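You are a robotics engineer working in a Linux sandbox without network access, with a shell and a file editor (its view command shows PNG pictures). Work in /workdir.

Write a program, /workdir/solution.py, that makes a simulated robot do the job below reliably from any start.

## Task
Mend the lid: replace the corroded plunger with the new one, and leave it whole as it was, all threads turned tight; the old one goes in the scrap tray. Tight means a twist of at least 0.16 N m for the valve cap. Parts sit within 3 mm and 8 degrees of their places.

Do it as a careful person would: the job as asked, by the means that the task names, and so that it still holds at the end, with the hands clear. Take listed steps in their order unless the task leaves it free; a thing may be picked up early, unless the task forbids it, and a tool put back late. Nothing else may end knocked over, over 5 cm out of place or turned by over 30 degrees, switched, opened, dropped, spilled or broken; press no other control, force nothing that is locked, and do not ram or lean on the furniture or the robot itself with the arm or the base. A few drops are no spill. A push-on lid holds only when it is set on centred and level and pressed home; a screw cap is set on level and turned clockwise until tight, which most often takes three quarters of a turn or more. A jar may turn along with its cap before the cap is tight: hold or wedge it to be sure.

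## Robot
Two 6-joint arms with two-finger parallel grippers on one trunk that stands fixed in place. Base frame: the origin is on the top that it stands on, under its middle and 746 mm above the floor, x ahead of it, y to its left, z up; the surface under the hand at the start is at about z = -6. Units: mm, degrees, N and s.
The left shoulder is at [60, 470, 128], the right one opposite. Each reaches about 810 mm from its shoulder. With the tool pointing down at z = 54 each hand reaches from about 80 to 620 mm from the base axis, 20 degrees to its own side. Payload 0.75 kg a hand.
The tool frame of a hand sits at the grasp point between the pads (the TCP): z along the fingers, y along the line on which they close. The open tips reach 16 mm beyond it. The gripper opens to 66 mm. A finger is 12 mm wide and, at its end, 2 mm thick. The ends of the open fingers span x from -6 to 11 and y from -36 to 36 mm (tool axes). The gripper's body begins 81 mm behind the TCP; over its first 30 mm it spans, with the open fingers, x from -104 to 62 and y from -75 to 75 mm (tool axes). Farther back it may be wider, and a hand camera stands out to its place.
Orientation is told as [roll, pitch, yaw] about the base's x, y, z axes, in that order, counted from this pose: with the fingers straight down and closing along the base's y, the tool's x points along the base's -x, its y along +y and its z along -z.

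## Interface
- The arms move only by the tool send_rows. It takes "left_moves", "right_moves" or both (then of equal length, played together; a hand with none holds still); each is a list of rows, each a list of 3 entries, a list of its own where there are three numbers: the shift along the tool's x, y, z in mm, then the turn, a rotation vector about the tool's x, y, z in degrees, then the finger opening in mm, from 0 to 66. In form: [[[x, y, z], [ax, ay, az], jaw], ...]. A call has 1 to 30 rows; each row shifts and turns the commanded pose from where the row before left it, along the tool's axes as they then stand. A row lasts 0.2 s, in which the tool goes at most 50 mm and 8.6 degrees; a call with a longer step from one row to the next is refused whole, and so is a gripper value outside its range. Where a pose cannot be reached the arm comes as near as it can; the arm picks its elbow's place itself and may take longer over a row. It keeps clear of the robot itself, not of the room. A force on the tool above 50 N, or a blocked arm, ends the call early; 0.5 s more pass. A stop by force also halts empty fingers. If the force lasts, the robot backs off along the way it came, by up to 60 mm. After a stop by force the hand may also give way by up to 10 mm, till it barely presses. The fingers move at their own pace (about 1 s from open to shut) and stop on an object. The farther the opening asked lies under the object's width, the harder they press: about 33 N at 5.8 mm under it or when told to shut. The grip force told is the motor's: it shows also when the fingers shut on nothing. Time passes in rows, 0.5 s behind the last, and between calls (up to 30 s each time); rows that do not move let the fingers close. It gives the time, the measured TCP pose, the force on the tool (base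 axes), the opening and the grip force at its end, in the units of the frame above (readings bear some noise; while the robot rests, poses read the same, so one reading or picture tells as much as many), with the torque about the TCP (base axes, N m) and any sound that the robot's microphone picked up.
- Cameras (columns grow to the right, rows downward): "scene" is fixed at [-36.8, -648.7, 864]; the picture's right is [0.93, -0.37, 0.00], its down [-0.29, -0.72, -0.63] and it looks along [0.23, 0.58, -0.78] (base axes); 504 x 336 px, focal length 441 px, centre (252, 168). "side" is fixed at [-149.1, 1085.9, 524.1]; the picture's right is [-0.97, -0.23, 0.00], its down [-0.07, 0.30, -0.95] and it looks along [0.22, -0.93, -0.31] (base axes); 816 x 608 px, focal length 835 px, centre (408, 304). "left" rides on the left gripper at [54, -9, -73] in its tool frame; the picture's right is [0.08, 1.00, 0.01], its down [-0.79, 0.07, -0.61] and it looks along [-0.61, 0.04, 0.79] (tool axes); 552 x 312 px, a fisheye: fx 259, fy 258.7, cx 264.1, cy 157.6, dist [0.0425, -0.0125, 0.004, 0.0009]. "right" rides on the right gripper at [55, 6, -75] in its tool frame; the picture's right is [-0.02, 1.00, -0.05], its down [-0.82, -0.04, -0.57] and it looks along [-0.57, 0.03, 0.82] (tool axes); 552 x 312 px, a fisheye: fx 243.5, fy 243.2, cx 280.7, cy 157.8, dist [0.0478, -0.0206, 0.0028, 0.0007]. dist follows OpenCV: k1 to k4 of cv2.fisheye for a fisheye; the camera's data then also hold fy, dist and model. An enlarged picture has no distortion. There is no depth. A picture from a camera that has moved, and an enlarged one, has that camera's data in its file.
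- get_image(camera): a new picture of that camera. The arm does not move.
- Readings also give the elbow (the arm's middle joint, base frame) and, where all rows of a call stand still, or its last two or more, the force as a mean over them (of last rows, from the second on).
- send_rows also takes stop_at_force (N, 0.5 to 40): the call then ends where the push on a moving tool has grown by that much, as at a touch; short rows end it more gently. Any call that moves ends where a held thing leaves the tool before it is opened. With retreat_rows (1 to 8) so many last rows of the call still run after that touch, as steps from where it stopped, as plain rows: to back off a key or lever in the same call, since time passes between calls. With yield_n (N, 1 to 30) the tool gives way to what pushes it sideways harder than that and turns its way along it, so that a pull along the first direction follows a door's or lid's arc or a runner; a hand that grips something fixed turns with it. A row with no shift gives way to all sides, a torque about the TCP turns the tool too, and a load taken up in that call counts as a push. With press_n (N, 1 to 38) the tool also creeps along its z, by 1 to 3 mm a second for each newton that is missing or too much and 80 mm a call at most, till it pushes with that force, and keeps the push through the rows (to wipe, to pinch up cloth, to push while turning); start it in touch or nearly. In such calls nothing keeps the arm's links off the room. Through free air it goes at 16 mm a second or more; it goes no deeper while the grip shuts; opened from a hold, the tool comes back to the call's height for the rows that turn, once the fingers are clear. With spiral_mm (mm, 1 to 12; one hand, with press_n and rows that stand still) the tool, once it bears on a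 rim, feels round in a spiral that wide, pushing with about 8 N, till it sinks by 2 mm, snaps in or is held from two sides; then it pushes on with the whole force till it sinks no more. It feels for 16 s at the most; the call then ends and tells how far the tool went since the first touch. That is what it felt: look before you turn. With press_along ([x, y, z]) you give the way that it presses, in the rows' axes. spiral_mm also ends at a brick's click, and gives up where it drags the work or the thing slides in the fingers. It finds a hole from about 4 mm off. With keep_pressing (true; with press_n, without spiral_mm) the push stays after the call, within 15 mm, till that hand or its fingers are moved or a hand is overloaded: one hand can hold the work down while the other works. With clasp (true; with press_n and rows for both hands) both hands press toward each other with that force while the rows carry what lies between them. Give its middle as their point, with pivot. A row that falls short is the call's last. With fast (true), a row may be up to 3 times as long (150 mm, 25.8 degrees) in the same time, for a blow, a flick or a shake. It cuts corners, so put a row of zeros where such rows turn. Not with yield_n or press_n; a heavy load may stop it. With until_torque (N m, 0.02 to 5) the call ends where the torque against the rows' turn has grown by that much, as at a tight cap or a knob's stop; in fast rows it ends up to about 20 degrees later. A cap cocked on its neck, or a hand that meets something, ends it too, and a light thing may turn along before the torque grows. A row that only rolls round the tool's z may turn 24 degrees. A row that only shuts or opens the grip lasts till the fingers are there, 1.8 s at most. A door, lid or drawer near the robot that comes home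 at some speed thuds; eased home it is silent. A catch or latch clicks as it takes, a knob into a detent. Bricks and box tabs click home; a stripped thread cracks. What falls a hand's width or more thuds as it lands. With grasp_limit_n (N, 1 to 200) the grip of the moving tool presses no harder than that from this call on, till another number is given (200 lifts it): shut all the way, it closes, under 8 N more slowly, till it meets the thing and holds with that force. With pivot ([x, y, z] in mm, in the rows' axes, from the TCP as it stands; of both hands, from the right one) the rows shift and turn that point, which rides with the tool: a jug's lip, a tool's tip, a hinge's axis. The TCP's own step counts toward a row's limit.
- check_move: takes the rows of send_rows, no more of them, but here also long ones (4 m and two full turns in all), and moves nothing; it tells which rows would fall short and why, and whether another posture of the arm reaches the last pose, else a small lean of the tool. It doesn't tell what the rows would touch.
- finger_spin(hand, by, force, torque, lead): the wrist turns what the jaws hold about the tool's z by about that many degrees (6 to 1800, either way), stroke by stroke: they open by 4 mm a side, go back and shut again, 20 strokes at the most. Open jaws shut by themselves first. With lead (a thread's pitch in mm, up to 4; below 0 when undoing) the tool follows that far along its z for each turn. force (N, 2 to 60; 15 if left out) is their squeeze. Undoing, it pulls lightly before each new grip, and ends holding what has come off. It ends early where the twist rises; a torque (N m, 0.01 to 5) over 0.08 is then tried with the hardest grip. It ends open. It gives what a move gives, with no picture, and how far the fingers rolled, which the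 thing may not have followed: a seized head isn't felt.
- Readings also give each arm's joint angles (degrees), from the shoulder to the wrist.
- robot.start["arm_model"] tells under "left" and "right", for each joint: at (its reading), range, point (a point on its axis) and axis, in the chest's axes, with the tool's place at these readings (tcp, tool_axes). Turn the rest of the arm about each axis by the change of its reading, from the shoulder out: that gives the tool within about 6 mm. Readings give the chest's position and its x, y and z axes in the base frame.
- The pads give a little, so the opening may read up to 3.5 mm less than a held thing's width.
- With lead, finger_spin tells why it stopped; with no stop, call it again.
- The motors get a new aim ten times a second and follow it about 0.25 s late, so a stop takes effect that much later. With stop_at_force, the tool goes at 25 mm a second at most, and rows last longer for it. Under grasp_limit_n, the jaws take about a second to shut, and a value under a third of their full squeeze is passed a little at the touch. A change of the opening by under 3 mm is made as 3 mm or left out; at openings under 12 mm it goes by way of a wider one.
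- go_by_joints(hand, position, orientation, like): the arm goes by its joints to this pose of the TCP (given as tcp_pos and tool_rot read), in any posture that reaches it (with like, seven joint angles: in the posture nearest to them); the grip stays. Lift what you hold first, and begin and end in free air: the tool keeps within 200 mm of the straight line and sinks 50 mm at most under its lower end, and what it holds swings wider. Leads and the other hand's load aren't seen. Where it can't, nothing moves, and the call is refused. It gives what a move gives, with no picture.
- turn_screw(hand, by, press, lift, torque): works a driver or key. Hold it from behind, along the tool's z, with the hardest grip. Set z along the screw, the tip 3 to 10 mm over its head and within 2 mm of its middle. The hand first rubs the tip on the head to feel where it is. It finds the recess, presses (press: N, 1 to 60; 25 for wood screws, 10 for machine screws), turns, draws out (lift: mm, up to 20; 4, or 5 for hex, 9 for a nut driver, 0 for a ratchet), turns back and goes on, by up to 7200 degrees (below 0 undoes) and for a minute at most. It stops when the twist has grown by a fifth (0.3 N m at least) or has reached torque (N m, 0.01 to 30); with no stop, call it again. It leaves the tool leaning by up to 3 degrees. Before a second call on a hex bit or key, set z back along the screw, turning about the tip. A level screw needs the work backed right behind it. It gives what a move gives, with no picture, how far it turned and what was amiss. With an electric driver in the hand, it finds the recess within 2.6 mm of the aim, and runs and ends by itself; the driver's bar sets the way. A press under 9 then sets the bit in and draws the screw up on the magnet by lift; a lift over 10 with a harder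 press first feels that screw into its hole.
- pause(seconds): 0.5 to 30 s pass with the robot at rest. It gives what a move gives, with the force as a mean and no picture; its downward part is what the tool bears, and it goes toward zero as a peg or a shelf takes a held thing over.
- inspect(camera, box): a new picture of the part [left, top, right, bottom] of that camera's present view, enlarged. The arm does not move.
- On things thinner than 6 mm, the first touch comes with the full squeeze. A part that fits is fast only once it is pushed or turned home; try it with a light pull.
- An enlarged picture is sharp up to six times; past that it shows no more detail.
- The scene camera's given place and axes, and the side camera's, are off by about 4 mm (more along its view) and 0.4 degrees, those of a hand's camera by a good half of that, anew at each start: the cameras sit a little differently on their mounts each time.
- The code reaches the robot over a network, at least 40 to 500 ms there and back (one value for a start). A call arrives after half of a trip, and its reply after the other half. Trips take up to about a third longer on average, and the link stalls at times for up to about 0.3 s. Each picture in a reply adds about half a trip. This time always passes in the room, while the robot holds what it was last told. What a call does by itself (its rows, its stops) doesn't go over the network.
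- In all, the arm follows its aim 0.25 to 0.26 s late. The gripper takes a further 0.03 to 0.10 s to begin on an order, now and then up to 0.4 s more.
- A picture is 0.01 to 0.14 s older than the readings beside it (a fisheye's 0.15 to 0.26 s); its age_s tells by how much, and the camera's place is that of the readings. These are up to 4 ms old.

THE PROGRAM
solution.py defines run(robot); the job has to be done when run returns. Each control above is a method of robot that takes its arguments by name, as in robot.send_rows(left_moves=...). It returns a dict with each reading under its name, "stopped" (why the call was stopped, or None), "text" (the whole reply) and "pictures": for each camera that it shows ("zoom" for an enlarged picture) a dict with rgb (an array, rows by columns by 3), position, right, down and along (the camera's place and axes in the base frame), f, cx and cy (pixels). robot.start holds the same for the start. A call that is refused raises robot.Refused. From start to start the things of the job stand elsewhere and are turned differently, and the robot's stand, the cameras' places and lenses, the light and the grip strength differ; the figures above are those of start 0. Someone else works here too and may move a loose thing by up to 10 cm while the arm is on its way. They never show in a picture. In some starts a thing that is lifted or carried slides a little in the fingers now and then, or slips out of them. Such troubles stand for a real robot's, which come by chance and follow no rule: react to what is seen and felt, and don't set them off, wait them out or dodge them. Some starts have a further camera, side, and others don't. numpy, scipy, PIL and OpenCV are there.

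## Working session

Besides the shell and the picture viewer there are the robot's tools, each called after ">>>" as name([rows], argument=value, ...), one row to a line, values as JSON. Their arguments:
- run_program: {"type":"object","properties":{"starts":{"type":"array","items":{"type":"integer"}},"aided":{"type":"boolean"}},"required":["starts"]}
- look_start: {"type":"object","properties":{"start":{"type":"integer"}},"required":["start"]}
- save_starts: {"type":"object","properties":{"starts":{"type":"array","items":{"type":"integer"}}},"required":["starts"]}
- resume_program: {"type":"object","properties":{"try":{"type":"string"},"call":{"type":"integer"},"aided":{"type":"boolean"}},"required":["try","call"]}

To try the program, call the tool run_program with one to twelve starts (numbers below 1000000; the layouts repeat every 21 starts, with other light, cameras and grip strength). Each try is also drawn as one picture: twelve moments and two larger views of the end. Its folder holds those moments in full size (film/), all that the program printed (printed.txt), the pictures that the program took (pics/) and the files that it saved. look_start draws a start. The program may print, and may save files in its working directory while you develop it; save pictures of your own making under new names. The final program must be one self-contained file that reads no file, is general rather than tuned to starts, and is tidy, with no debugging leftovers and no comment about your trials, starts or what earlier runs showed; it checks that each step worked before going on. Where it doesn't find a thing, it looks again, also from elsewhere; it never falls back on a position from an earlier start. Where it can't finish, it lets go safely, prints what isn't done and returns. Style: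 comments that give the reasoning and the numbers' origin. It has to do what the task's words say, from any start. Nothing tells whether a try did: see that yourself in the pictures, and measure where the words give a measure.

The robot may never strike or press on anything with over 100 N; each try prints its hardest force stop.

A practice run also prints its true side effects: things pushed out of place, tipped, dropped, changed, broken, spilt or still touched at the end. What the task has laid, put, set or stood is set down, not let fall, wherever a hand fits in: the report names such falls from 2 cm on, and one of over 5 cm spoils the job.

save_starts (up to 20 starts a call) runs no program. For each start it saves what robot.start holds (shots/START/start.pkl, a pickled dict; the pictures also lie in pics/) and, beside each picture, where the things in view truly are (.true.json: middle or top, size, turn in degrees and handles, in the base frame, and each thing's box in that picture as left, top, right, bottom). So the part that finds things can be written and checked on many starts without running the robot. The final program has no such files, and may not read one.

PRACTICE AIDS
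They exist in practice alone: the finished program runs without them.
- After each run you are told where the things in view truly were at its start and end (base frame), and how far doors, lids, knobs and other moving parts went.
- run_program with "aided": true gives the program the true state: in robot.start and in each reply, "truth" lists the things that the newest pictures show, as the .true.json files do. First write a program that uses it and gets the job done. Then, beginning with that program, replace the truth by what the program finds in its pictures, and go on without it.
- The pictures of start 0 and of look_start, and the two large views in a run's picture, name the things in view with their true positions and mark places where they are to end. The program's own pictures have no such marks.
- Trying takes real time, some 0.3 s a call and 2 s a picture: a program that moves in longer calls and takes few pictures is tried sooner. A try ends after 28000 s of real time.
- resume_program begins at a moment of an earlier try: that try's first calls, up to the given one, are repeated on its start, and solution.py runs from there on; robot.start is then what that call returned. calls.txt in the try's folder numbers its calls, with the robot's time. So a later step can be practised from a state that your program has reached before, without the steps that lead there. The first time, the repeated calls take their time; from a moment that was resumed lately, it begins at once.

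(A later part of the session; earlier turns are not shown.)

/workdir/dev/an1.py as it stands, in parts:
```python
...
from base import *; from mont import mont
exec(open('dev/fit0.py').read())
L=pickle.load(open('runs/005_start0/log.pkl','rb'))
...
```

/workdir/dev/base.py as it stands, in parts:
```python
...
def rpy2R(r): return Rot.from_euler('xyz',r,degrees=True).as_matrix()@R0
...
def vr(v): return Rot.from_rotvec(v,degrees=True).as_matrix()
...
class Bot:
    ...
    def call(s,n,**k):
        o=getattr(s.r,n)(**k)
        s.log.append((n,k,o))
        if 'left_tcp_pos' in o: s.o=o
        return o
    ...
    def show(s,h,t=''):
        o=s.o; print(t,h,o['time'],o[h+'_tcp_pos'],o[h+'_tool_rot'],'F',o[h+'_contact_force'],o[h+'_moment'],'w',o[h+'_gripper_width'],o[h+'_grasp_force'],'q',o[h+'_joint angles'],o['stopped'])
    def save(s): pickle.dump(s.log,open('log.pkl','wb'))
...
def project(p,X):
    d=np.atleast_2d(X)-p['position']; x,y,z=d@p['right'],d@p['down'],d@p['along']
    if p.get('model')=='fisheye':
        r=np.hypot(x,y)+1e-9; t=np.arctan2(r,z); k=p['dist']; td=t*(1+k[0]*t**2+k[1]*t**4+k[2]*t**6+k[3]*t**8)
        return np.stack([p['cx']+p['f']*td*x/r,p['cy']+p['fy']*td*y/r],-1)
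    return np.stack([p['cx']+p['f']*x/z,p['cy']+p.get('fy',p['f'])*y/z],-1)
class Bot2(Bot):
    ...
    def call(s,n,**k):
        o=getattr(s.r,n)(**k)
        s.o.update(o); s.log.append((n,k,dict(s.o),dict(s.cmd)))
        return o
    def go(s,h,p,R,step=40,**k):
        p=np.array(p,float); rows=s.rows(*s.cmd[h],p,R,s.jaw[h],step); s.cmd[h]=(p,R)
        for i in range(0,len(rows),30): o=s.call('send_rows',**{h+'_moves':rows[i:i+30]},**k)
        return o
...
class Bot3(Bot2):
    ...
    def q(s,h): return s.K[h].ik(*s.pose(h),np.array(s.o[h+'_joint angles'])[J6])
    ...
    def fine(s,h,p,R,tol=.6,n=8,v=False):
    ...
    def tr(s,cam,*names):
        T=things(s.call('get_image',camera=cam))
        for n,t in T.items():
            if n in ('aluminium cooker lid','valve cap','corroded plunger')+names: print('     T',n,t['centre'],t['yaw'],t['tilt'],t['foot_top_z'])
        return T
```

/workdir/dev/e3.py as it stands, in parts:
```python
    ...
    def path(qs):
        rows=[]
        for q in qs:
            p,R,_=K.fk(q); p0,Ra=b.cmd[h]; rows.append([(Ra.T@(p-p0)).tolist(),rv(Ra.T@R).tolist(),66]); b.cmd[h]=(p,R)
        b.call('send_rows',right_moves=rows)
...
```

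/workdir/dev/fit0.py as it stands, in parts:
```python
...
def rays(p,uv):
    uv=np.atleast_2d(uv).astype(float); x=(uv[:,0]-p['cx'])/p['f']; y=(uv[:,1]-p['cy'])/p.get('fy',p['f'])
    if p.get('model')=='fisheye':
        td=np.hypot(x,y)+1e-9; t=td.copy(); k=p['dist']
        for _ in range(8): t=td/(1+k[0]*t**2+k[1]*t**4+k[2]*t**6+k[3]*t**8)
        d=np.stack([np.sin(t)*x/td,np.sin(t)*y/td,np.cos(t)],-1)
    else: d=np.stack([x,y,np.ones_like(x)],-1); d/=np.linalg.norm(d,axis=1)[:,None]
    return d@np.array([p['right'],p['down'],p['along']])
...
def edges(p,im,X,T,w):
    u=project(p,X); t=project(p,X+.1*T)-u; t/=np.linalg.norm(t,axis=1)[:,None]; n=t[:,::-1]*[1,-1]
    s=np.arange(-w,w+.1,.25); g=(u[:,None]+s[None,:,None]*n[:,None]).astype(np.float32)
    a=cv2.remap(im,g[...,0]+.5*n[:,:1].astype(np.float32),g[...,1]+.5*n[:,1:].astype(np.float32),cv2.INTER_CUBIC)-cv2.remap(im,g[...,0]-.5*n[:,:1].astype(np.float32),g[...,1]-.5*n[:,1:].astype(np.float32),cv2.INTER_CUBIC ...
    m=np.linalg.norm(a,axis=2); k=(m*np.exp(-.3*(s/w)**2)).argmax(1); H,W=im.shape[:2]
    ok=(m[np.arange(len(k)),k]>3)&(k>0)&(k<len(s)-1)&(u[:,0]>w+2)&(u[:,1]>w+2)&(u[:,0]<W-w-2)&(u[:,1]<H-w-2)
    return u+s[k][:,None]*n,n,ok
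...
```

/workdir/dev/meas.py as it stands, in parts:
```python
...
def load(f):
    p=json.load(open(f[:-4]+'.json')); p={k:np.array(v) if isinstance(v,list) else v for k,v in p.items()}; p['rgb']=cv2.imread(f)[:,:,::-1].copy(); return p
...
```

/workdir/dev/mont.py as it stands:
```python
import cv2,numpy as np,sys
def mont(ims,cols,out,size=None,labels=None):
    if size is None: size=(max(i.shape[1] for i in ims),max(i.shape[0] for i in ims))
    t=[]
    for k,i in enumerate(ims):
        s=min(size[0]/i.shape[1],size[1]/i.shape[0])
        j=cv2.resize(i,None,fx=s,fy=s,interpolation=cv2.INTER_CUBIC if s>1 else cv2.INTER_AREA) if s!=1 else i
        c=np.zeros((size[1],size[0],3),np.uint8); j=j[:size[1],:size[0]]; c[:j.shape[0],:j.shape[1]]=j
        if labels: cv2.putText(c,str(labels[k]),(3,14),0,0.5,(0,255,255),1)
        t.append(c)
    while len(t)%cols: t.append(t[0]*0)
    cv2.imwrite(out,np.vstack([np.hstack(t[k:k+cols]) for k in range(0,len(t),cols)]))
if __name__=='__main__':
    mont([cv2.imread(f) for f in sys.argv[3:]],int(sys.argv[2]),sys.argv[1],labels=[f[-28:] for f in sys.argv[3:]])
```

>>> resume_program(try="009_start0", call=54, aided=true)

```text
start 0: the program ran to its end; ended at 113 s after 17 calls; force stops 0; side effects: cl cap is still touched; picture: runs/010_start0/film.png
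truly, at the start (base frame, mm): aluminium cooker lid middle [164.0, -56.0, 12.0], turned -86.0 degrees; vent weight middle [162.0, -23.0, 27.0], turned -86.0 degrees; new plunger middle [41.0, 125.0, 6.0], turned -52.0 degrees; valve cap middle [167.0, -90.0, 33.0], turned -86.0 degrees; scrap top [50.0, -191.0, -2.0], turned -105.0 degrees; lid leaflet middle [440.0, 33.0, 118.0], turned -95.0 degrees; lidless cooker pot middle [359.0, -479.0, 77.0], turned -134.0 degrees; scrap tray middle [50.0, -191.0, 5.0], turned -105.0 degrees
truly, at the end (base frame, mm): aluminium cooker lid middle [164.0, -53.0, 12.0], turned -86.0 degrees; vent weight middle [161.0, -19.0, 27.0], turned -86.0 degrees; new plunger middle [41.0, 125.0, 6.0], turned -52.0 degrees; valve cap middle [208.0, -164.0, 118.0], turned 127.0 degrees; corroded plunger middle [166.0, -87.0, 31.0], turned -86.0 degrees; scrap top [50.0, -191.0, -2.0], turned -105.0 degrees; scrap tray middle [50.0, -191.0, 5.0], turned -105.0 degrees; lid leaflet middle [440.0, 33.0, 118.0], turned -95.0 degrees; lidless cooker pot middle [359.0, -479.0, 77.0], turned -134.0 degrees
dict_keys(['stopped', 'text', 'time', 'left_tcp_pos', 'left_tool_rot', 'left_contact_force', 'left_mean force', 'left_moment', 'left_gripper_width', 'left_grasp_force', 'left_joint angles', 'left_elbow', 'right_tcp_pos', 'right_tool_rot', 'right_contact_force', 'right_mean force', 'right_moment', 'right_gripper_width', 'right_grasp_force', 'right_joint angles', 'right_elbow', "right joints allow a turn about the tool's z of", 'chest position', 'chest axes', 'truth', 'pictures', 'arm_model'])
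 right 95.1 [159.3, -87.6, 47.0] [-2.8, 0.5, -128.0] F [-1.1, 0.0, -0.7] [0.13, 0.03, -0.1] w 24.4 32.9 q [74.2, 14.7, 0.0, 106.8, 2.8, 57.0, -159.4] None
     T aluminium cooker lid [164.0, -52.0, 12.0] -86.0 0 [-6.0, 31.0]
     T valve cap [166.0, -86.0, 37.0] 128.0 1 [21.0, 53.0]
 right 97.3 [159.7, -88.4, 51.5] [-2.6, 0.3, -127.9] F [-1.2, 2.3, -6.8] [0.16, 0.03, -0.19] w 24.4 33.2 q [74.2, 14.3, 0.0, 106.4, 2.7, 58.1, -159.4] None
     T aluminium cooker lid [164.0, -52.0, 12.0] -86.0 0 [-6.0, 31.0]
     T valve cap [166.0, -86.0, 42.0] 128.0 2 [25.0, 58.0]
 right 99.5 [160.1, -88.6, 59.9] [-2.5, 0.1, -127.8] F [-0.8, 0.3, -5.5] [0.09, 0.0, -0.07] w 24.4 32.9 q [74.2, 13.6, 0.0, 105.6, 2.6, 59.7, -159.4] None
     T aluminium cooker lid [164.0, -53.0, 12.0] -86.0 0 [-6.0, 31.0]
     T valve cap [167.0, -87.0, 50.0] 128.0 2 [34.0, 66.0]
 right 103.0 [160.3, -88.2, 89.4] [-2.5, 0.1, -127.6] F [0.1, 1.2, -5.8] [0.13, 0.02, 0.04] w 24.4 33.1 q [74.1, 11.2, 0.0, 102.7, 2.5, 65.0, -159.4] None
     T aluminium cooker lid [164.0, -53.0, 12.0] -86.0 0 [-6.0, 31.0]
     T valve cap [167.0, -86.0, 79.0] 128.0 2 [63.0, 96.0]
     T corroded plunger [166.0, -87.0, 31.0] -86.0 0 [18.0, 43.0]
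 right 106.7 [161.1, -86.4, 118.9] [-2.5, 0.1, -127.6] F [0.3, 0.8, -5.0] [0.11, -0.01, 0.09] w 24.4 32.6 q [74.1, 9.6, 0.0, 99.0, 2.4, 70.4, -159.1] None
     T aluminium cooker lid [164.0, -53.0, 12.0] -86.0 0 [-6.0, 31.0]
     T valve cap [168.0, -84.0, 109.0] 127.0 2 [93.0, 125.0]
     T corroded plunger [166.0, -87.0, 31.0] -86.0 0 [18.0, 43.0]
```

```bash
cd /workdir; R=$(ls -d runs/*|tail -1); echo $R; head -3 $R/printed.txt | cut -c1-900; python3 dev/mont.py dev/a.png 2 $(ls $R/pics/*zoom.png | tail -4)
```

```text
runs/010_start0
dict_keys(['stopped', 'text', 'time', 'left_tcp_pos', 'left_tool_rot', 'left_contact_force', 'left_mean force', 'left_moment', 'left_gripper_width', 'left_grasp_force', 'left_joint angles', 'left_elbow', 'right_tcp_pos', 'right_tool_rot', 'right_contact_force', 'right_mean force', 'right_moment', 'right_gripper_width', 'right_grasp_force', 'right_joint angles', 'right_elbow', "right joints allow a turn about the tool's z of", 'chest position', 'chest axes', 'truth', 'pictures', 'arm_model'])
 right 95.1 [159.3, -87.6, 47.0] [-2.8, 0.5, -128.0] F [-1.1, 0.0, -0.7] [0.13, 0.03, -0.1] w 24.4 32.9 q [74.2, 14.7, 0.0, 106.8, 2.8, 57.0, -159.4] None
     T aluminium cooker lid [164.0, -52.0, 12.0] -86.0 0 [-6.0, 31.0]
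```

View /workdir/dev/a.png

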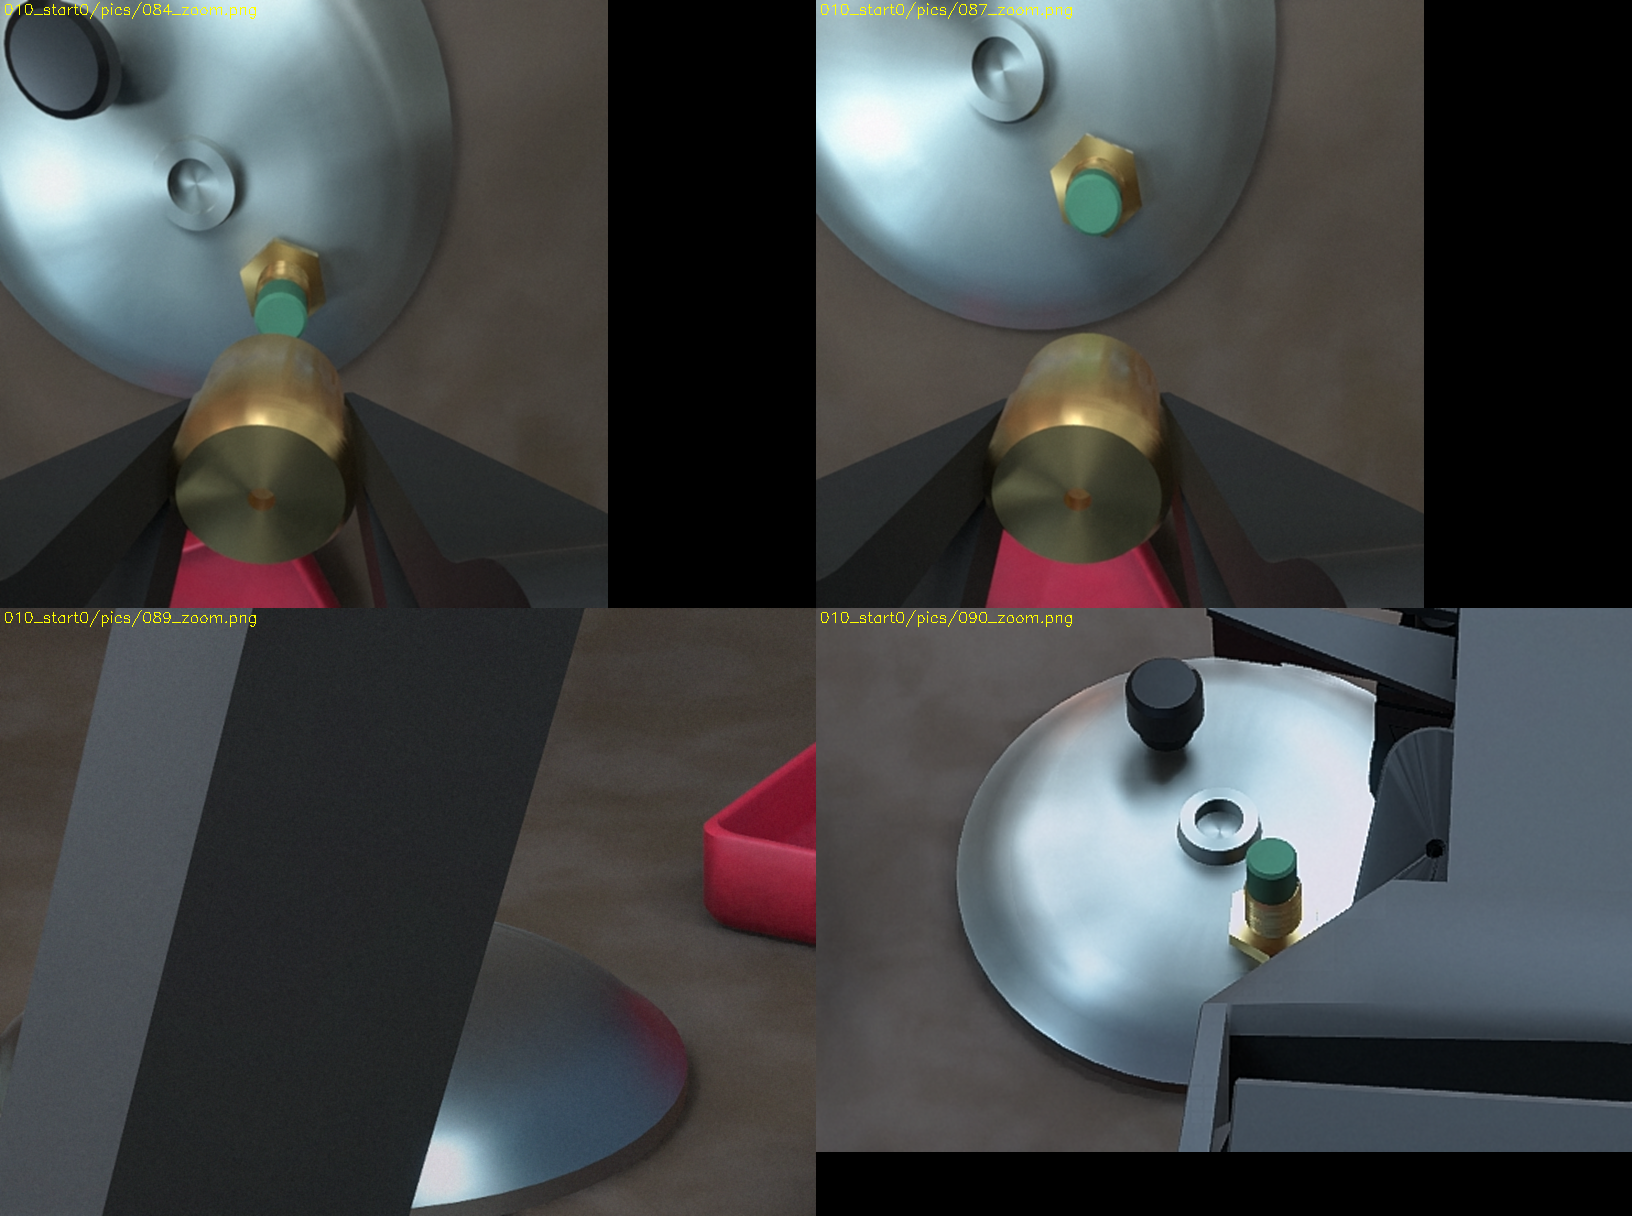

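```bash
cd /workdir; tail -4 runs/010_start0/calls.txt; cat > dev/e7.py <<'E'
def run(robot):
    b=Bot3(robot); h='right'; b.call('pause',seconds=.5)
    try:
        b.jaw[h]=0
        R=b.cmd[h][1]
        b.go(h,[230,-190,50],R); b.fine(h,[230,-190,30],R,tol=1.5); b.tr(h)
        for z in (27,24,21,18,15): b.go(h,b.cmd[h][0]-[0,0,3],b.cmd[h][1]); b.show(h)
        b.tr(h)
        b.jaw[h]=66; b.go(h,*b.cmd[h]); b.go(h,[230,-190,80],R,step=15); b.call('inspect',camera=h,box=[140,0,380,240])
        R=vr([2.1,1.5,0])@rpy2R([0,0,-60]); c=np.array([162.2,-85,48.5])
        b.go(h,c+[0,0,50],R); b.fine(h,c+[0,0,25],R,tol=1); b.call('inspect',camera=h,box=[140,0,380,240])
        for w in (50,36,20,36):
            b.jaw[h]=w; b.go(h,*b.cmd[h]); b.show(h); b.call('inspect',camera=h,box=[140,0,380,240])
        b.fine(h,c,R,tol=.8); b.call('inspect',camera=h,box=[190,60,330,200])
        b.jaw[h]=0; b.go(h,*b.cmd[h]); b.show(h); b.tr(h)
        for dz in (10,8,8,15):
            b.go(h,b.cmd[h][0]+[0,0,dz],b.cmd[h][1],step=3); b.show(h); b.tr(h)
        b.call('inspect',camera=h,box=[170,0,370,200])
        b.go(h,b.cmd[h][0]-25*b.cmd[h][1][:,0],b.cmd[h][1]); b.call('inspect',camera=h,box=[210,0,310,100])
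        b.go(h,b.cmd[h][0]+25*b.cmd[h][1][:,0],b.cmd[h][1])
    finally: b.save()
E
cat dev/base.py dev/e7.py > solution.py
```

```text
68 109.5 s inspect
69 111.3 s send_rows
70 111.7 s inspect
71 112.4 s inspect
```

>>> resume_program(try="010_start0", call=69, aided=true)

```text
start 0: the program ran to its end; ended at 178 s after 60 calls; force stops 0; side effects: none; picture: runs/011_start0/film.png
truly, at the start (base frame, mm): aluminium cooker lid middle [164.0, -56.0, 12.0], turned -86.0 degrees; vent weight middle [162.0, -23.0, 27.0], turned -86.0 degrees; new plunger middle [41.0, 125.0, 6.0], turned -52.0 degrees; valve cap middle [167.0, -90.0, 33.0], turned -86.0 degrees; scrap top [50.0, -191.0, -2.0], turned -105.0 degrees; lid leaflet middle [440.0, 33.0, 118.0], turned -95.0 degrees; lidless cooker pot middle [359.0, -479.0, 77.0], turned -134.0 degrees; scrap tray middle [50.0, -191.0, 5.0], turned -105.0 degrees
truly, at the end (base frame, mm): aluminium cooker lid middle [164.0, -53.0, 12.0], turned -86.0 degrees; vent weight middle [161.0, -19.0, 27.0], turned -86.0 degrees; new plunger middle [41.0, 125.0, 6.0], turned -52.0 degrees; valve cap middle [237.0, -186.0, 9.0], turned 126.0 degrees; corroded plunger middle [166.0, -87.0, 31.0], turned -86.0 degrees; scrap top [50.0, -191.0, -2.0], turned -105.0 degrees; scrap tray middle [50.0, -191.0, 5.0], turned -105.0 degrees; lid leaflet middle [440.0, 33.0, 118.0], turned -95.0 degrees; lidless cooker pot middle [359.0, -479.0, 77.0], turned -134.0 degrees
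 -86.0 0 [18.0, 43.0]
fine 8 [ 34.7 -74.5  25. ] [ -0.5   -2.57 -56.08]
 right 146.4 [196.5, -160.3, 97.3] [2.2, 1.9, -116.0] F [0.8, 1.1, 3.4] [-0.12, 0.02, -0.06] w 50.0 0.1 q [67.6, 0.5, 0.0, 115.3, -2.6, 62.4, -175.3] None
 right 148.3 [196.5, -160.4, 97.2] [2.2, 1.9, -116.0] F [0.4, -1.2, 1.6] [0.1, -0.03, 0.0] w 35.9 0.0 q [67.6, 0.5, 0.0, 115.3, -2.6, 62.4, -175.3] None
 right 150.3 [196.5, -160.4, 97.0] [2.2, 1.8, -116.0] F [-0.7, -1.4, 2.3] [0.07, -0.04, -0.02] w 20.0 0.1 q [67.6, 0.5, 0.0, 115.3, -2.6, 62.4, -175.3] None
 right 152.3 [196.5, -160.4, 96.9] [2.2, 1.8, -116.0] F [-0.8, -1.7, 2.7] [0.03, -0.02, -0.06] w 35.9 0.0 q [67.6, 0.5, 0.0, 115.3, -2.6, 62.4, -175.3] None
fine 8 [ 17.3 -65.8  36.5] [ -0.61  -4.66 -50.43]
 right 164.3 [179.3, -151.6, 84.5] [4.3, 1.3, -110.3] F [-1.4, -4.1, 0.0] [0.06, -0.05, -0.06] w 0.0 25.8 q [72.0, 2.2, 0.0, 116.0, -5.0, 60.6, -175.3] None
     T aluminium cooker lid [164.0, -53.0, 12.0] -86.0 0 [-6.0, 31.0]
     T valve cap [237.0, -186.0, 9.0] 126.0 0 [-6.0, 25.0]
     T corroded plunger [166.0, -87.0, 31.0] -86.0 0 [18.0, 43.0]
 right 166.7 [177.0, -156.2, 88.0] [4.4, 0.4, -110.3] F [2.0, 2.6, -4.7] [0.08, -0.09, 0.0] w 0.0 25.8 q [72.2, 1.6, 0.0, 116.0, -4.9, 62.3, -175.3] None
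     T aluminium cooker lid [164.0, -53.0, 12.0] -86.0 0 [-6.0, 31.0]
     T valve cap [237.0, -186.0, 9.0] 126.0 0 [-6.0, 25.0]
     T corroded plunger [166.0, -87.0, 31.0] -86.0 0 [18.0, 43.0]
 right 168.9 [174.4, -159.1, 94.3] [4.4, 0.1, -110.1] F [1.0, -0.3, -4.1] [0.07, -0.06, 0.05] w 0.0 25.9 q [72.5, 0.6, 0.0, 115.9, -4.9, 63.6, -175.3] None
     T aluminium cooker lid [164.0, -53.0, 12.0] -86.0 0 [-6.0, 31.0]
     T valve cap [237.0, -186.0, 9.0] 126.0 0 [-6.0, 25.0]
     T corroded plunger [166.0, -87.0, 31.0] -86.0 0 [18.0, 43.0]
 right 171.1 [171.1, -160.1, 101.9] [4.4, 0.1, -109.8] F [1.6, 0.8, -5.4] [0.09, -0.11, 0.18] w 0.0 25.7 q [72.9, -0.4, 0.0, 115.5, -4.9, 65.0, -175.2] None
     T aluminium cooker lid [164.0, -53.0, 12.0] -86.0 0 [-6.0, 31.0]
     T valve cap [237.0, -186.0, 9.0] 126.0 0 [-6.0, 25.0]
     T corroded plunger [166.0, -87.0, 31.0] -86.0 0 [18.0, 43.0]
 right 173.7 [165.4, -163.6, 115.0] [4.4, 0.1, -109.8] F [1.5, 0.7, -5.6] [0.08, -0.07, 0.12] w 0.0 25.7 q [73.8, -2.3, 0.0, 115.0, -4.8, 67.4, -174.6] None
     T aluminium cooker lid [164.0, -53.0, 12.0] -86.0 0 [-6.0, 31.0]
     T valve cap [237.0, -186.0, 9.0] 126.0 0 [-6.0, 25.0]
     T corroded plunger [166.0, -87.0, 31.0] -86.0 0 [18.0, 43.0]
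```

```bash
cd /workdir; R=$(ls -d runs/*|tail -1); echo $R; sed 's/ q \[[^]]*\]//' $R/printed.txt | head -24; python3 dev/mont.py dev/a.png 3 $(ls $R/pics/*zoom.png | tail -9 | sed -n '1p;2p;4p;7,9p')
```

```text
runs/011_start0
fine 7 [-1.4  0.   0. ] [-0.51 -0.49 -0.71]
     T aluminium cooker lid [164.0, -53.0, 12.0] -86.0 0 [-6.0, 31.0]
     T valve cap [235.0, -188.0, 22.0] 127.0 2 [6.0, 38.0]
     T corroded plunger [166.0, -87.0, 31.0] -86.0 0 [18.0, 43.0]
 right 124.0 [228.7, -190.0, 30.2] [-2.2, 0.9, -128.8] F [1.1, 3.7, -4.1] [0.05, 0.03, 0.07] w 24.4 33.2 None
 right 125.1 [229.5, -188.6, 30.0] [-2.2, 1.4, -128.8] F [2.1, 3.6, -1.7] [-0.04, 0.08, 0.03] w 24.4 32.7 None
 right 126.3 [230.5, -187.3, 29.9] [-2.3, 2.0, -128.8] F [0.5, 2.2, 1.1] [-0.07, 0.07, 0.06] w 24.4 33.1 None
 right 127.4 [231.0, -186.8, 28.5] [-2.3, 2.2, -128.9] F [-0.6, -0.3, 2.9] [-0.08, 0.07, 0.06] w 24.4 33.1 None
 right 128.6 [230.9, -186.7, 25.7] [-2.3, 2.2, -128.9] F [-0.3, 1.4, 3.1] [-0.08, 0.05, 0.03] w 24.4 33.0 None
     T aluminium cooker lid [164.0, -53.0, 12.0] -86.0 0 [-6.0, 31.0]
     T valve cap [237.0, -185.0, 17.0] 127.0 1 [1.0, 33.0]
     T corroded plunger [166.0, -87.0, 31.0] -86.0 0 [18.0, 43.0]
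fine 8 [ 34.7 -74.5  25. ] [ -0.5   -2.57 -56.08]
 right 146.4 [196.5, -160.3, 97.3] [2.2, 1.9, -116.0] F [0.8, 1.1, 3.4] [-0.12, 0.02, -0.06] w 50.0 0.1 None
 right 148.3 [196.5, -160.4, 97.2] [2.2, 1.9, -116.0] F [0.4, -1.2, 1.6] [0.1, -0.03, 0.0] w 35.9 0.0 None
 right 150.3 [196.5, -160.4, 97.0] [2.2, 1.8, -116.0] F [-0.7, -1.4, 2.3] [0.07, -0.04, -0.02] w 20.0 0.1 None
 right 152.3 [196.5, -160.4, 96.9] [2.2, 1.8, -116.0] F [-0.8, -1.7, 2.7] [0.03, -0.02, -0.06] w 35.9 0.0 None
fine 8 [ 17.3 -65.8  36.5] [ -0.61  -4.66 -50.43]
 right 164.3 [179.3, -151.6, 84.5] [4.3, 1.3, -110.3] F [-1.4, -4.1, 0.0] [0.06, -0.05, -0.06] w 0.0 25.8 None
     T aluminium cooker lid [164.0, -53.0, 12.0] -86.0 0 [-6.0, 31.0]
     T valve cap [237.0, -186.0, 9.0] 126.0 0 [-6.0, 25.0]
     T corroded plunger [166.0, -87.0, 31.0] -86.0 0 [18.0, 43.0]
 right 166.7 [177.0, -156.2, 88.0] [4.4, 0.4, -110.3] F [2.0, 2.6, -4.7] [0.08, -0.09, 0.0] w 0.0 25.8 None
     T aluminium cooker lid [164.0, -53.0, 12.0] -86.0 0 [-6.0, 31.0]
```

View /workdir/dev/a.png

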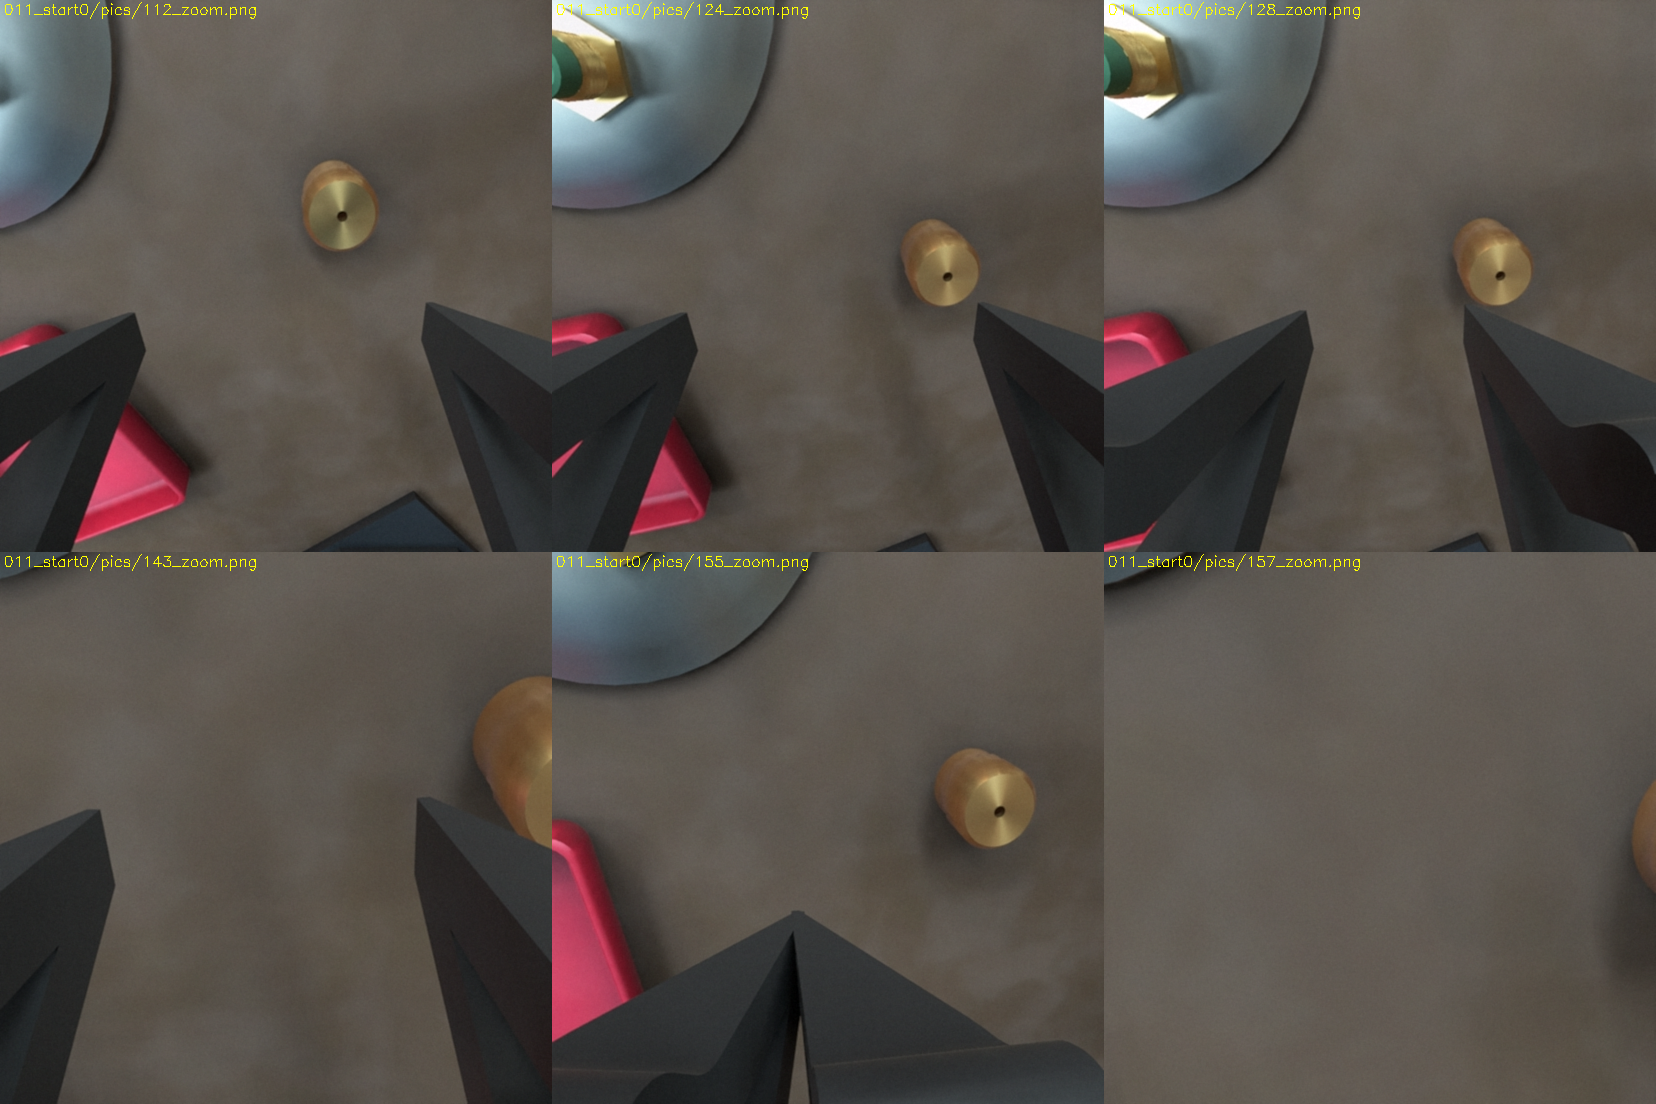

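```bash
cd /workdir; cat > dev/an2.py <<'E'
import sys; sys.path.insert(0,'dev')
from base import *; from mont import mont
exec(open('dev/fit0.py').read())
L=pickle.load(open('runs/011_start0/log.pkl','rb'))
def totool(o,p,h):
    P=np.array(o[h+'_tcp_pos']); R=rpy2R(o[h+'_tool_rot']); q=dict(p); q['position']=R.T@(p['position']-P)
    for k in('right','down','along'): q[k]=R.T@p[k]
    return q
V=[(l[2]['right_gripper_width'],totool(l[2],l[2]['pictures']['zoom'],'right')) for l in L[1:] if l[0]=='inspect'][:-1]
for w,p in V: print(w,p['position'],p['along'],p['f'],p['cx'],p['cy'],p['rgb'].shape)
def fing(g,w):
    c,th,ax,ay,dx,dy=g; P=[];T=[]
    for s in(1,-1):
        for a,b,n in (((6,th,16),(6+30*ax,th+30*ay,-14),30),((6,0,16),(-6,0,16),12),((-6,0,16),(-6-30*dx,30*dy,-14),30),((6,0,16),(6,th,16),2)):
            a,b=[np.array([v[0],s*(v[1]+w/2+c),v[2]]) for v in(a,b)]; t=(np.arange(n)+.5)/n
            P.append(a+t[:,None]*(b-a)); T.append(np.tile((b-a)/np.linalg.norm(b-a),(n,1)))
    return np.vstack(P),np.vstack(T)
w,p=V[1]
for uv in ((135,314),(145,350),(85,551),(0,382),(427,302),(422,340),(495,551),(551,347)):
    d=rays(p,uv)[0]; y=33*np.sign(uv[0]-276); print(uv,p['position']+d*(y-p['position'][1])/d[1])
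def f0(x):
    P,T=fing([0,2,x[3],x[4],x[3],0],w); U=project(p,P+x[:3]); r=[]
    for sl,pts in ((slice(0,30),[(130,314),(0,382)]),(slice(30,42),[(135,314),(145,350)]),(slice(42,72),[(145,350),(85,551)]),(slice(74,104),[(432,302),(551,347)]),(slice(104,116),[(427,302),(422,340)]),(slice(116,146),[(422,340),(495,551)])):
        a,b=U[sl][0],U[sl][-1]; n=(b-a)[::-1]*[1,-1]/np.linalg.norm(b-a); r+=[(np.array(q)-a)@n for q in pts]
    return r
r=least_squares(f0,[0,0,0,.2,.5]); print(r.x,r.fun); t=r.x[:3]; g=np.array([0,2,r.x[3],r.x[4],r.x[3],0])
for ww in (8,4,2,2):
    E=[]
    for w,p in V:
        P,T=fing(g,w); e,n,ok=edges(p,cv2.GaussianBlur(p['rgb'].astype(np.float32),(0,0),.8),P+t,T,ww)
        if w<15: ok[30:72]=False; ok[104:146]=False
        E.append((e,n,ok))
    f=lambda x:np.concatenate([((project(p,fing(x[3:],w)[0]+x[:3])-e)*n).sum(1)[ok] for (w,p),(e,n,ok) in zip(V,E)])
    r=least_squares(f,np.r_[t,g],loss='cauchy',f_scale=ww/5); t,g=r.x[:3],r.x[3:]; print(np.round(r.x,3).tolist(),np.median(abs(r.fun)))
ims=[]
for w,p in V:
    im=p['rgb'][:,:,::-1].copy()
    for u in project(p,fing(g,w)[0]+t): cv2.circle(im,tuple(np.round(u).astype(int)),1,(0,255,0),-1)
    ims.append(im[220:])
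mont([ims[i] for i in (1,4,6,7)],2,'dev/a.png')
E
python3 dev/an2.py
```

```text
65.9 [ 55.24   5.27 -74.91] [-0.57  0.03  0.82] 441.7 332.7 376.5 (552, 552, 3)
65.9 [ 54.71   5.38 -74.28] [-0.57  0.03  0.82] 441.7 332.7 376.5 (552, 552, 3)
50.0 [ 55.13   5.36 -74.86] [-0.57  0.03  0.82] 441.7 332.7 376.5 (552, 552, 3)
35.9 [ 55.31   5.28 -74.86] [-0.57  0.03  0.82] 441.7 332.7 376.5 (552, 552, 3)
20.0 [ 55.18   5.28 -75.06] [-0.57  0.03  0.82] 441.7 332.7 376.5 (552, 552, 3)
35.9 [ 55.18   5.28 -74.96] [-0.57  0.03  0.82] 441.7 332.7 376.5 (552, 552, 3)
35.9 [ 54.95   5.35 -74.8 ] [-0.57  0.03  0.82] 885.2 361.6 390.2 (552, 552, 3)
0.0 [ 55.37   4.83 -75.45] [-0.57  0.03  0.82] 550.1 309.2 445.1 (552, 552, 3)
(135, 314) [ 13.18 -33.    10.85]
(145, 350) [  4.65 -33.    10.35]
(85, 551) [ -7.06 -33.   -31.18]
(0, 382) [ 24.66 -33.   -29.59]
(427, 302) [ 5.47 33.   27.16]
(422, 340) [-6.09 33.   27.89]
(495, 551) [-11.62  33.   -32.04]
(551, 347) [ 26.78  33.   -30.19]
[-243665.08  -82199.74  766712.73   26085.6    57593.43] [  -3.2    -4.99 -139.78 -133.57 -133.57 -214.08   -3.35   -5.45  151.93  143.01  143.01  193.73]
[260137.819, -28142.866, 261073.271, -6.671, 756257.114, 13520.923, 30047.928, -5614.799, -0.601] 0.7284146083911764
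[260137.819, -28142.866, 261073.271, -6.671, 756257.114, 13520.923, 30047.928, -5614.799, -0.601] nan
[260137.819, -28142.866, 261073.271, -6.671, 756257.114, 13520.923, 30047.928, -5614.799, -0.601] nan
[260137.819, -28142.866, 261073.271, -6.671, 756257.114, 13520.923, 30047.928, -5614.799, -0.601] nan
numpy/_core/fromnumeric.py:3860: RuntimeWarning: Mean of empty slice.
  return _methods._mean(a, axis=axis, dtype=dtype,
numpy/_core/_methods.py:144: RuntimeWarning: invalid value encountered in scalar divide
  ret = ret.dtype.type(ret / rcount)
```

View /workdir/dev/a.png

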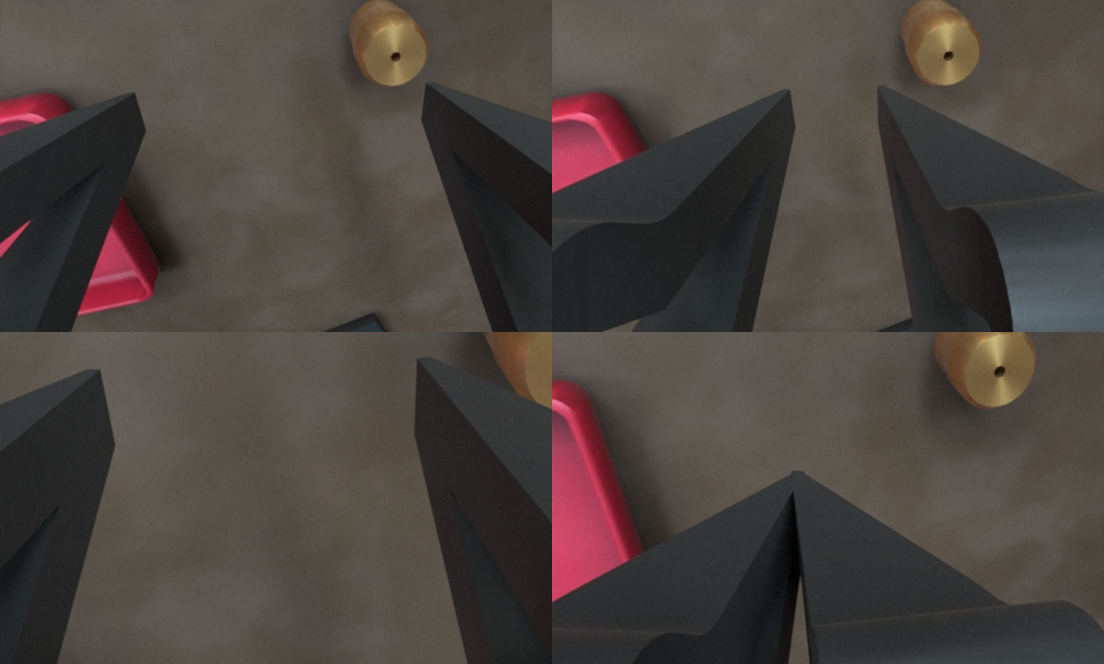

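```bash
cd /workdir; sed -i 's/for s in(1,-1):/for s in(-1,1):/; /^for w,p in V: print/d' dev/an2.py; sed -i "s/^def fing(g,w):/S=pickle.load(open('shots\/0\/start.pkl','rb')); c0=totool(S,S['pictures']['right'],'right')\nfor w,p in V: p.update({k:c0[k] for k in('position','right','down','along')})\ndef fing(g,w):/" dev/an2.py; cat >> dev/an2.py <<'E'
import glob
out=[]
for f in sorted(glob.glob('shots/*/start.pkl')):
    S=pickle.load(open(f,'rb'))
    for h in('left','right'):
        p=totool(S,S['pictures'][h],h); P,T=fing(g,S[h+'_gripper_width']); im=cv2.GaussianBlur(p['rgb'].astype(np.float32),(0,0),.8); t=np.zeros(3)
        for ww in (16,12,8,4,2,2):
            e,n,ok=edges(p,im,P+t,T,ww); r=least_squares(lambda x:((project(p,P+x)-e)*n).sum(1)[ok],t,loss='cauchy',f_scale=ww/5); t=r.x
        out.append(np.r_[t,np.median(abs(r.fun)),p['position'],p['along'],p['f']])
        if f=='shots/0/start.pkl': print(h,out[-1])
out=np.array(out); print(np.median(out,0),out.mean(0),out.std(0),out.min(0),out.max(0),sep='\n')
E
python3 dev/an2.py | tail -13
```

```text
(551, 347) [ 27.62  33.   -30.68]
[ 5.23 -1.86 -0.5   0.15  0.36] [-0.84  7.84 -1.45 -2.35 -9.27  5.66 -1.72  6.65 -4.82 -5.33 -1.16  5.88]
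[5.705, -2.734, 0.333, -0.041, 1.337, 0.203, 0.416, 0.287, 0.081] 0.47333356190754833
[6.234, -3.004, 1.436, 0.107, -1.431, 0.166, 0.529, 0.297, 0.087] 0.343766541132392
[6.782, -3.009, 1.263, 0.022, -2.758, 0.139, 0.607, 0.321, 0.091] 0.24055656565410344
[7.038, -3.002, 1.131, -0.032, -3.346, 0.13, 0.632, 0.334, 0.093] 0.23584293373504894
left [  5.13  -0.    -2.08   0.24  53.93  -7.32 -72.73  -0.61   0.04   0.79 259.  ]
right [  7.26  -3.17   0.65   0.23  55.3    5.56 -74.66  -0.57   0.03   0.82 243.5 ]
[  4.56  -0.03   0.39   0.23  50.96   0.63 -72.88  -0.57   0.01   0.82 244.8 ]
[  4.28  -0.01   0.23   0.22  50.24   0.18 -72.64  -0.57   0.01   0.82 243.77]
[ 2.16  1.52  4.24  0.06  3.23  4.12  2.08  0.04  0.05  0.03 10.98]
[ -3.98  -3.98 -20.26   0.01  43.28  -8.09 -75.41  -0.64  -0.1    0.77 221.1 ]
[  8.6    3.34  10.56   0.3   55.59   7.66 -69.12  -0.5    0.1    0.86 265.5 ]
```

View /workdir/dev/a.png

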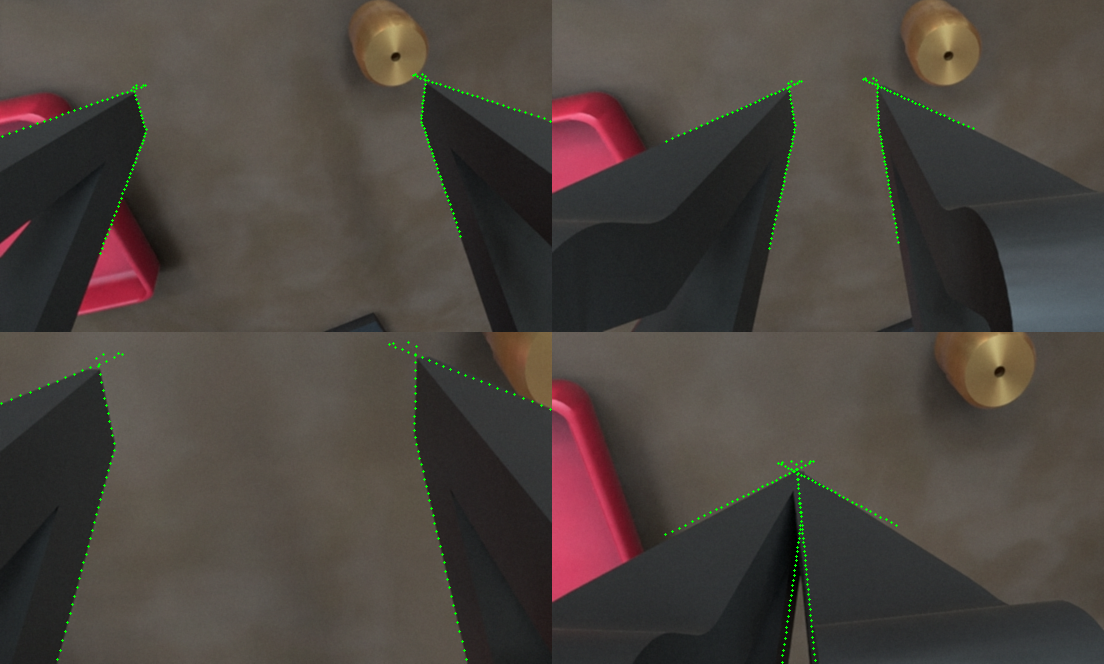

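```bash
cd /workdir; python3 - <<'E'
s=open('dev/an2.py').read()
s=s.replace("c,th,ax,ay,dx,dy=g;","c,th,ax,ay,hw,dy=g; a0=2.5+hw; a1=2.5-hw;")
s=s.replace("(((6,th,16),(6+30*ax,th+30*ay,-14),30),((6,0,16),(-6,0,16),12),((-6,0,16),(-6-30*dx,30*dy,-14),30),((6,0,16),(6,th,16),2))","(((a0,th,16),(a0+30*ax,th+30*ay,-14),30),((a0,0,16),(a1,0,16),12),((a1,0,16),(a1-30*ax,30*dy,-14),30),((a0,0,16),(a0,th,16),2))")
s=s.replace("[0,2,x[3],x[4],x[3],0]","[0,1.3,x[3],x[4],5,0.05]").replace("[0,2,r.x[3],r.x[4],r.x[3],0]","[0,1.3,r.x[3],r.x[4],5,0.05]")
open('dev/an2.py','w').write(s)
E
python3 dev/an2.py | tail -10
```

```text
[2.88, -2.994, 1.024, -0.073, 3.972, 0.342, -0.229, 4.126, 0.094] 0.23087710090299346
[2.907, -2.987, 0.966, -0.091, 3.485, 0.342, -0.193, 4.134, 0.095] 0.22037143007534682
[2.942, -2.984, 0.941, -0.095, 3.187, 0.341, -0.176, 4.168, 0.095] 0.24170021117327362
left [  1.41   0.05  -0.21   0.38  53.93  -7.32 -72.73  -0.61   0.04   0.79 259.  ]
right [  3.71  -3.26   3.46   0.29  55.3    5.56 -74.66  -0.57   0.03   0.82 243.5 ]
[  1.01  -0.05   2.59   0.28  50.96   0.63 -72.88  -0.57   0.01   0.82 244.8 ]
[  0.75  -0.11   3.08   0.29  50.24   0.18 -72.64  -0.57   0.01   0.82 243.77]
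[ 2.17  1.51  4.34  0.09  3.23  4.12  2.08  0.04  0.05  0.03 10.98]
[ -6.67  -4.1   -8.51   0.1   43.28  -8.09 -75.41  -0.64  -0.1    0.77 221.1 ]
[  7.33   3.39  20.25   0.61  55.59   7.66 -69.12  -0.5    0.1    0.86 265.5 ]
```

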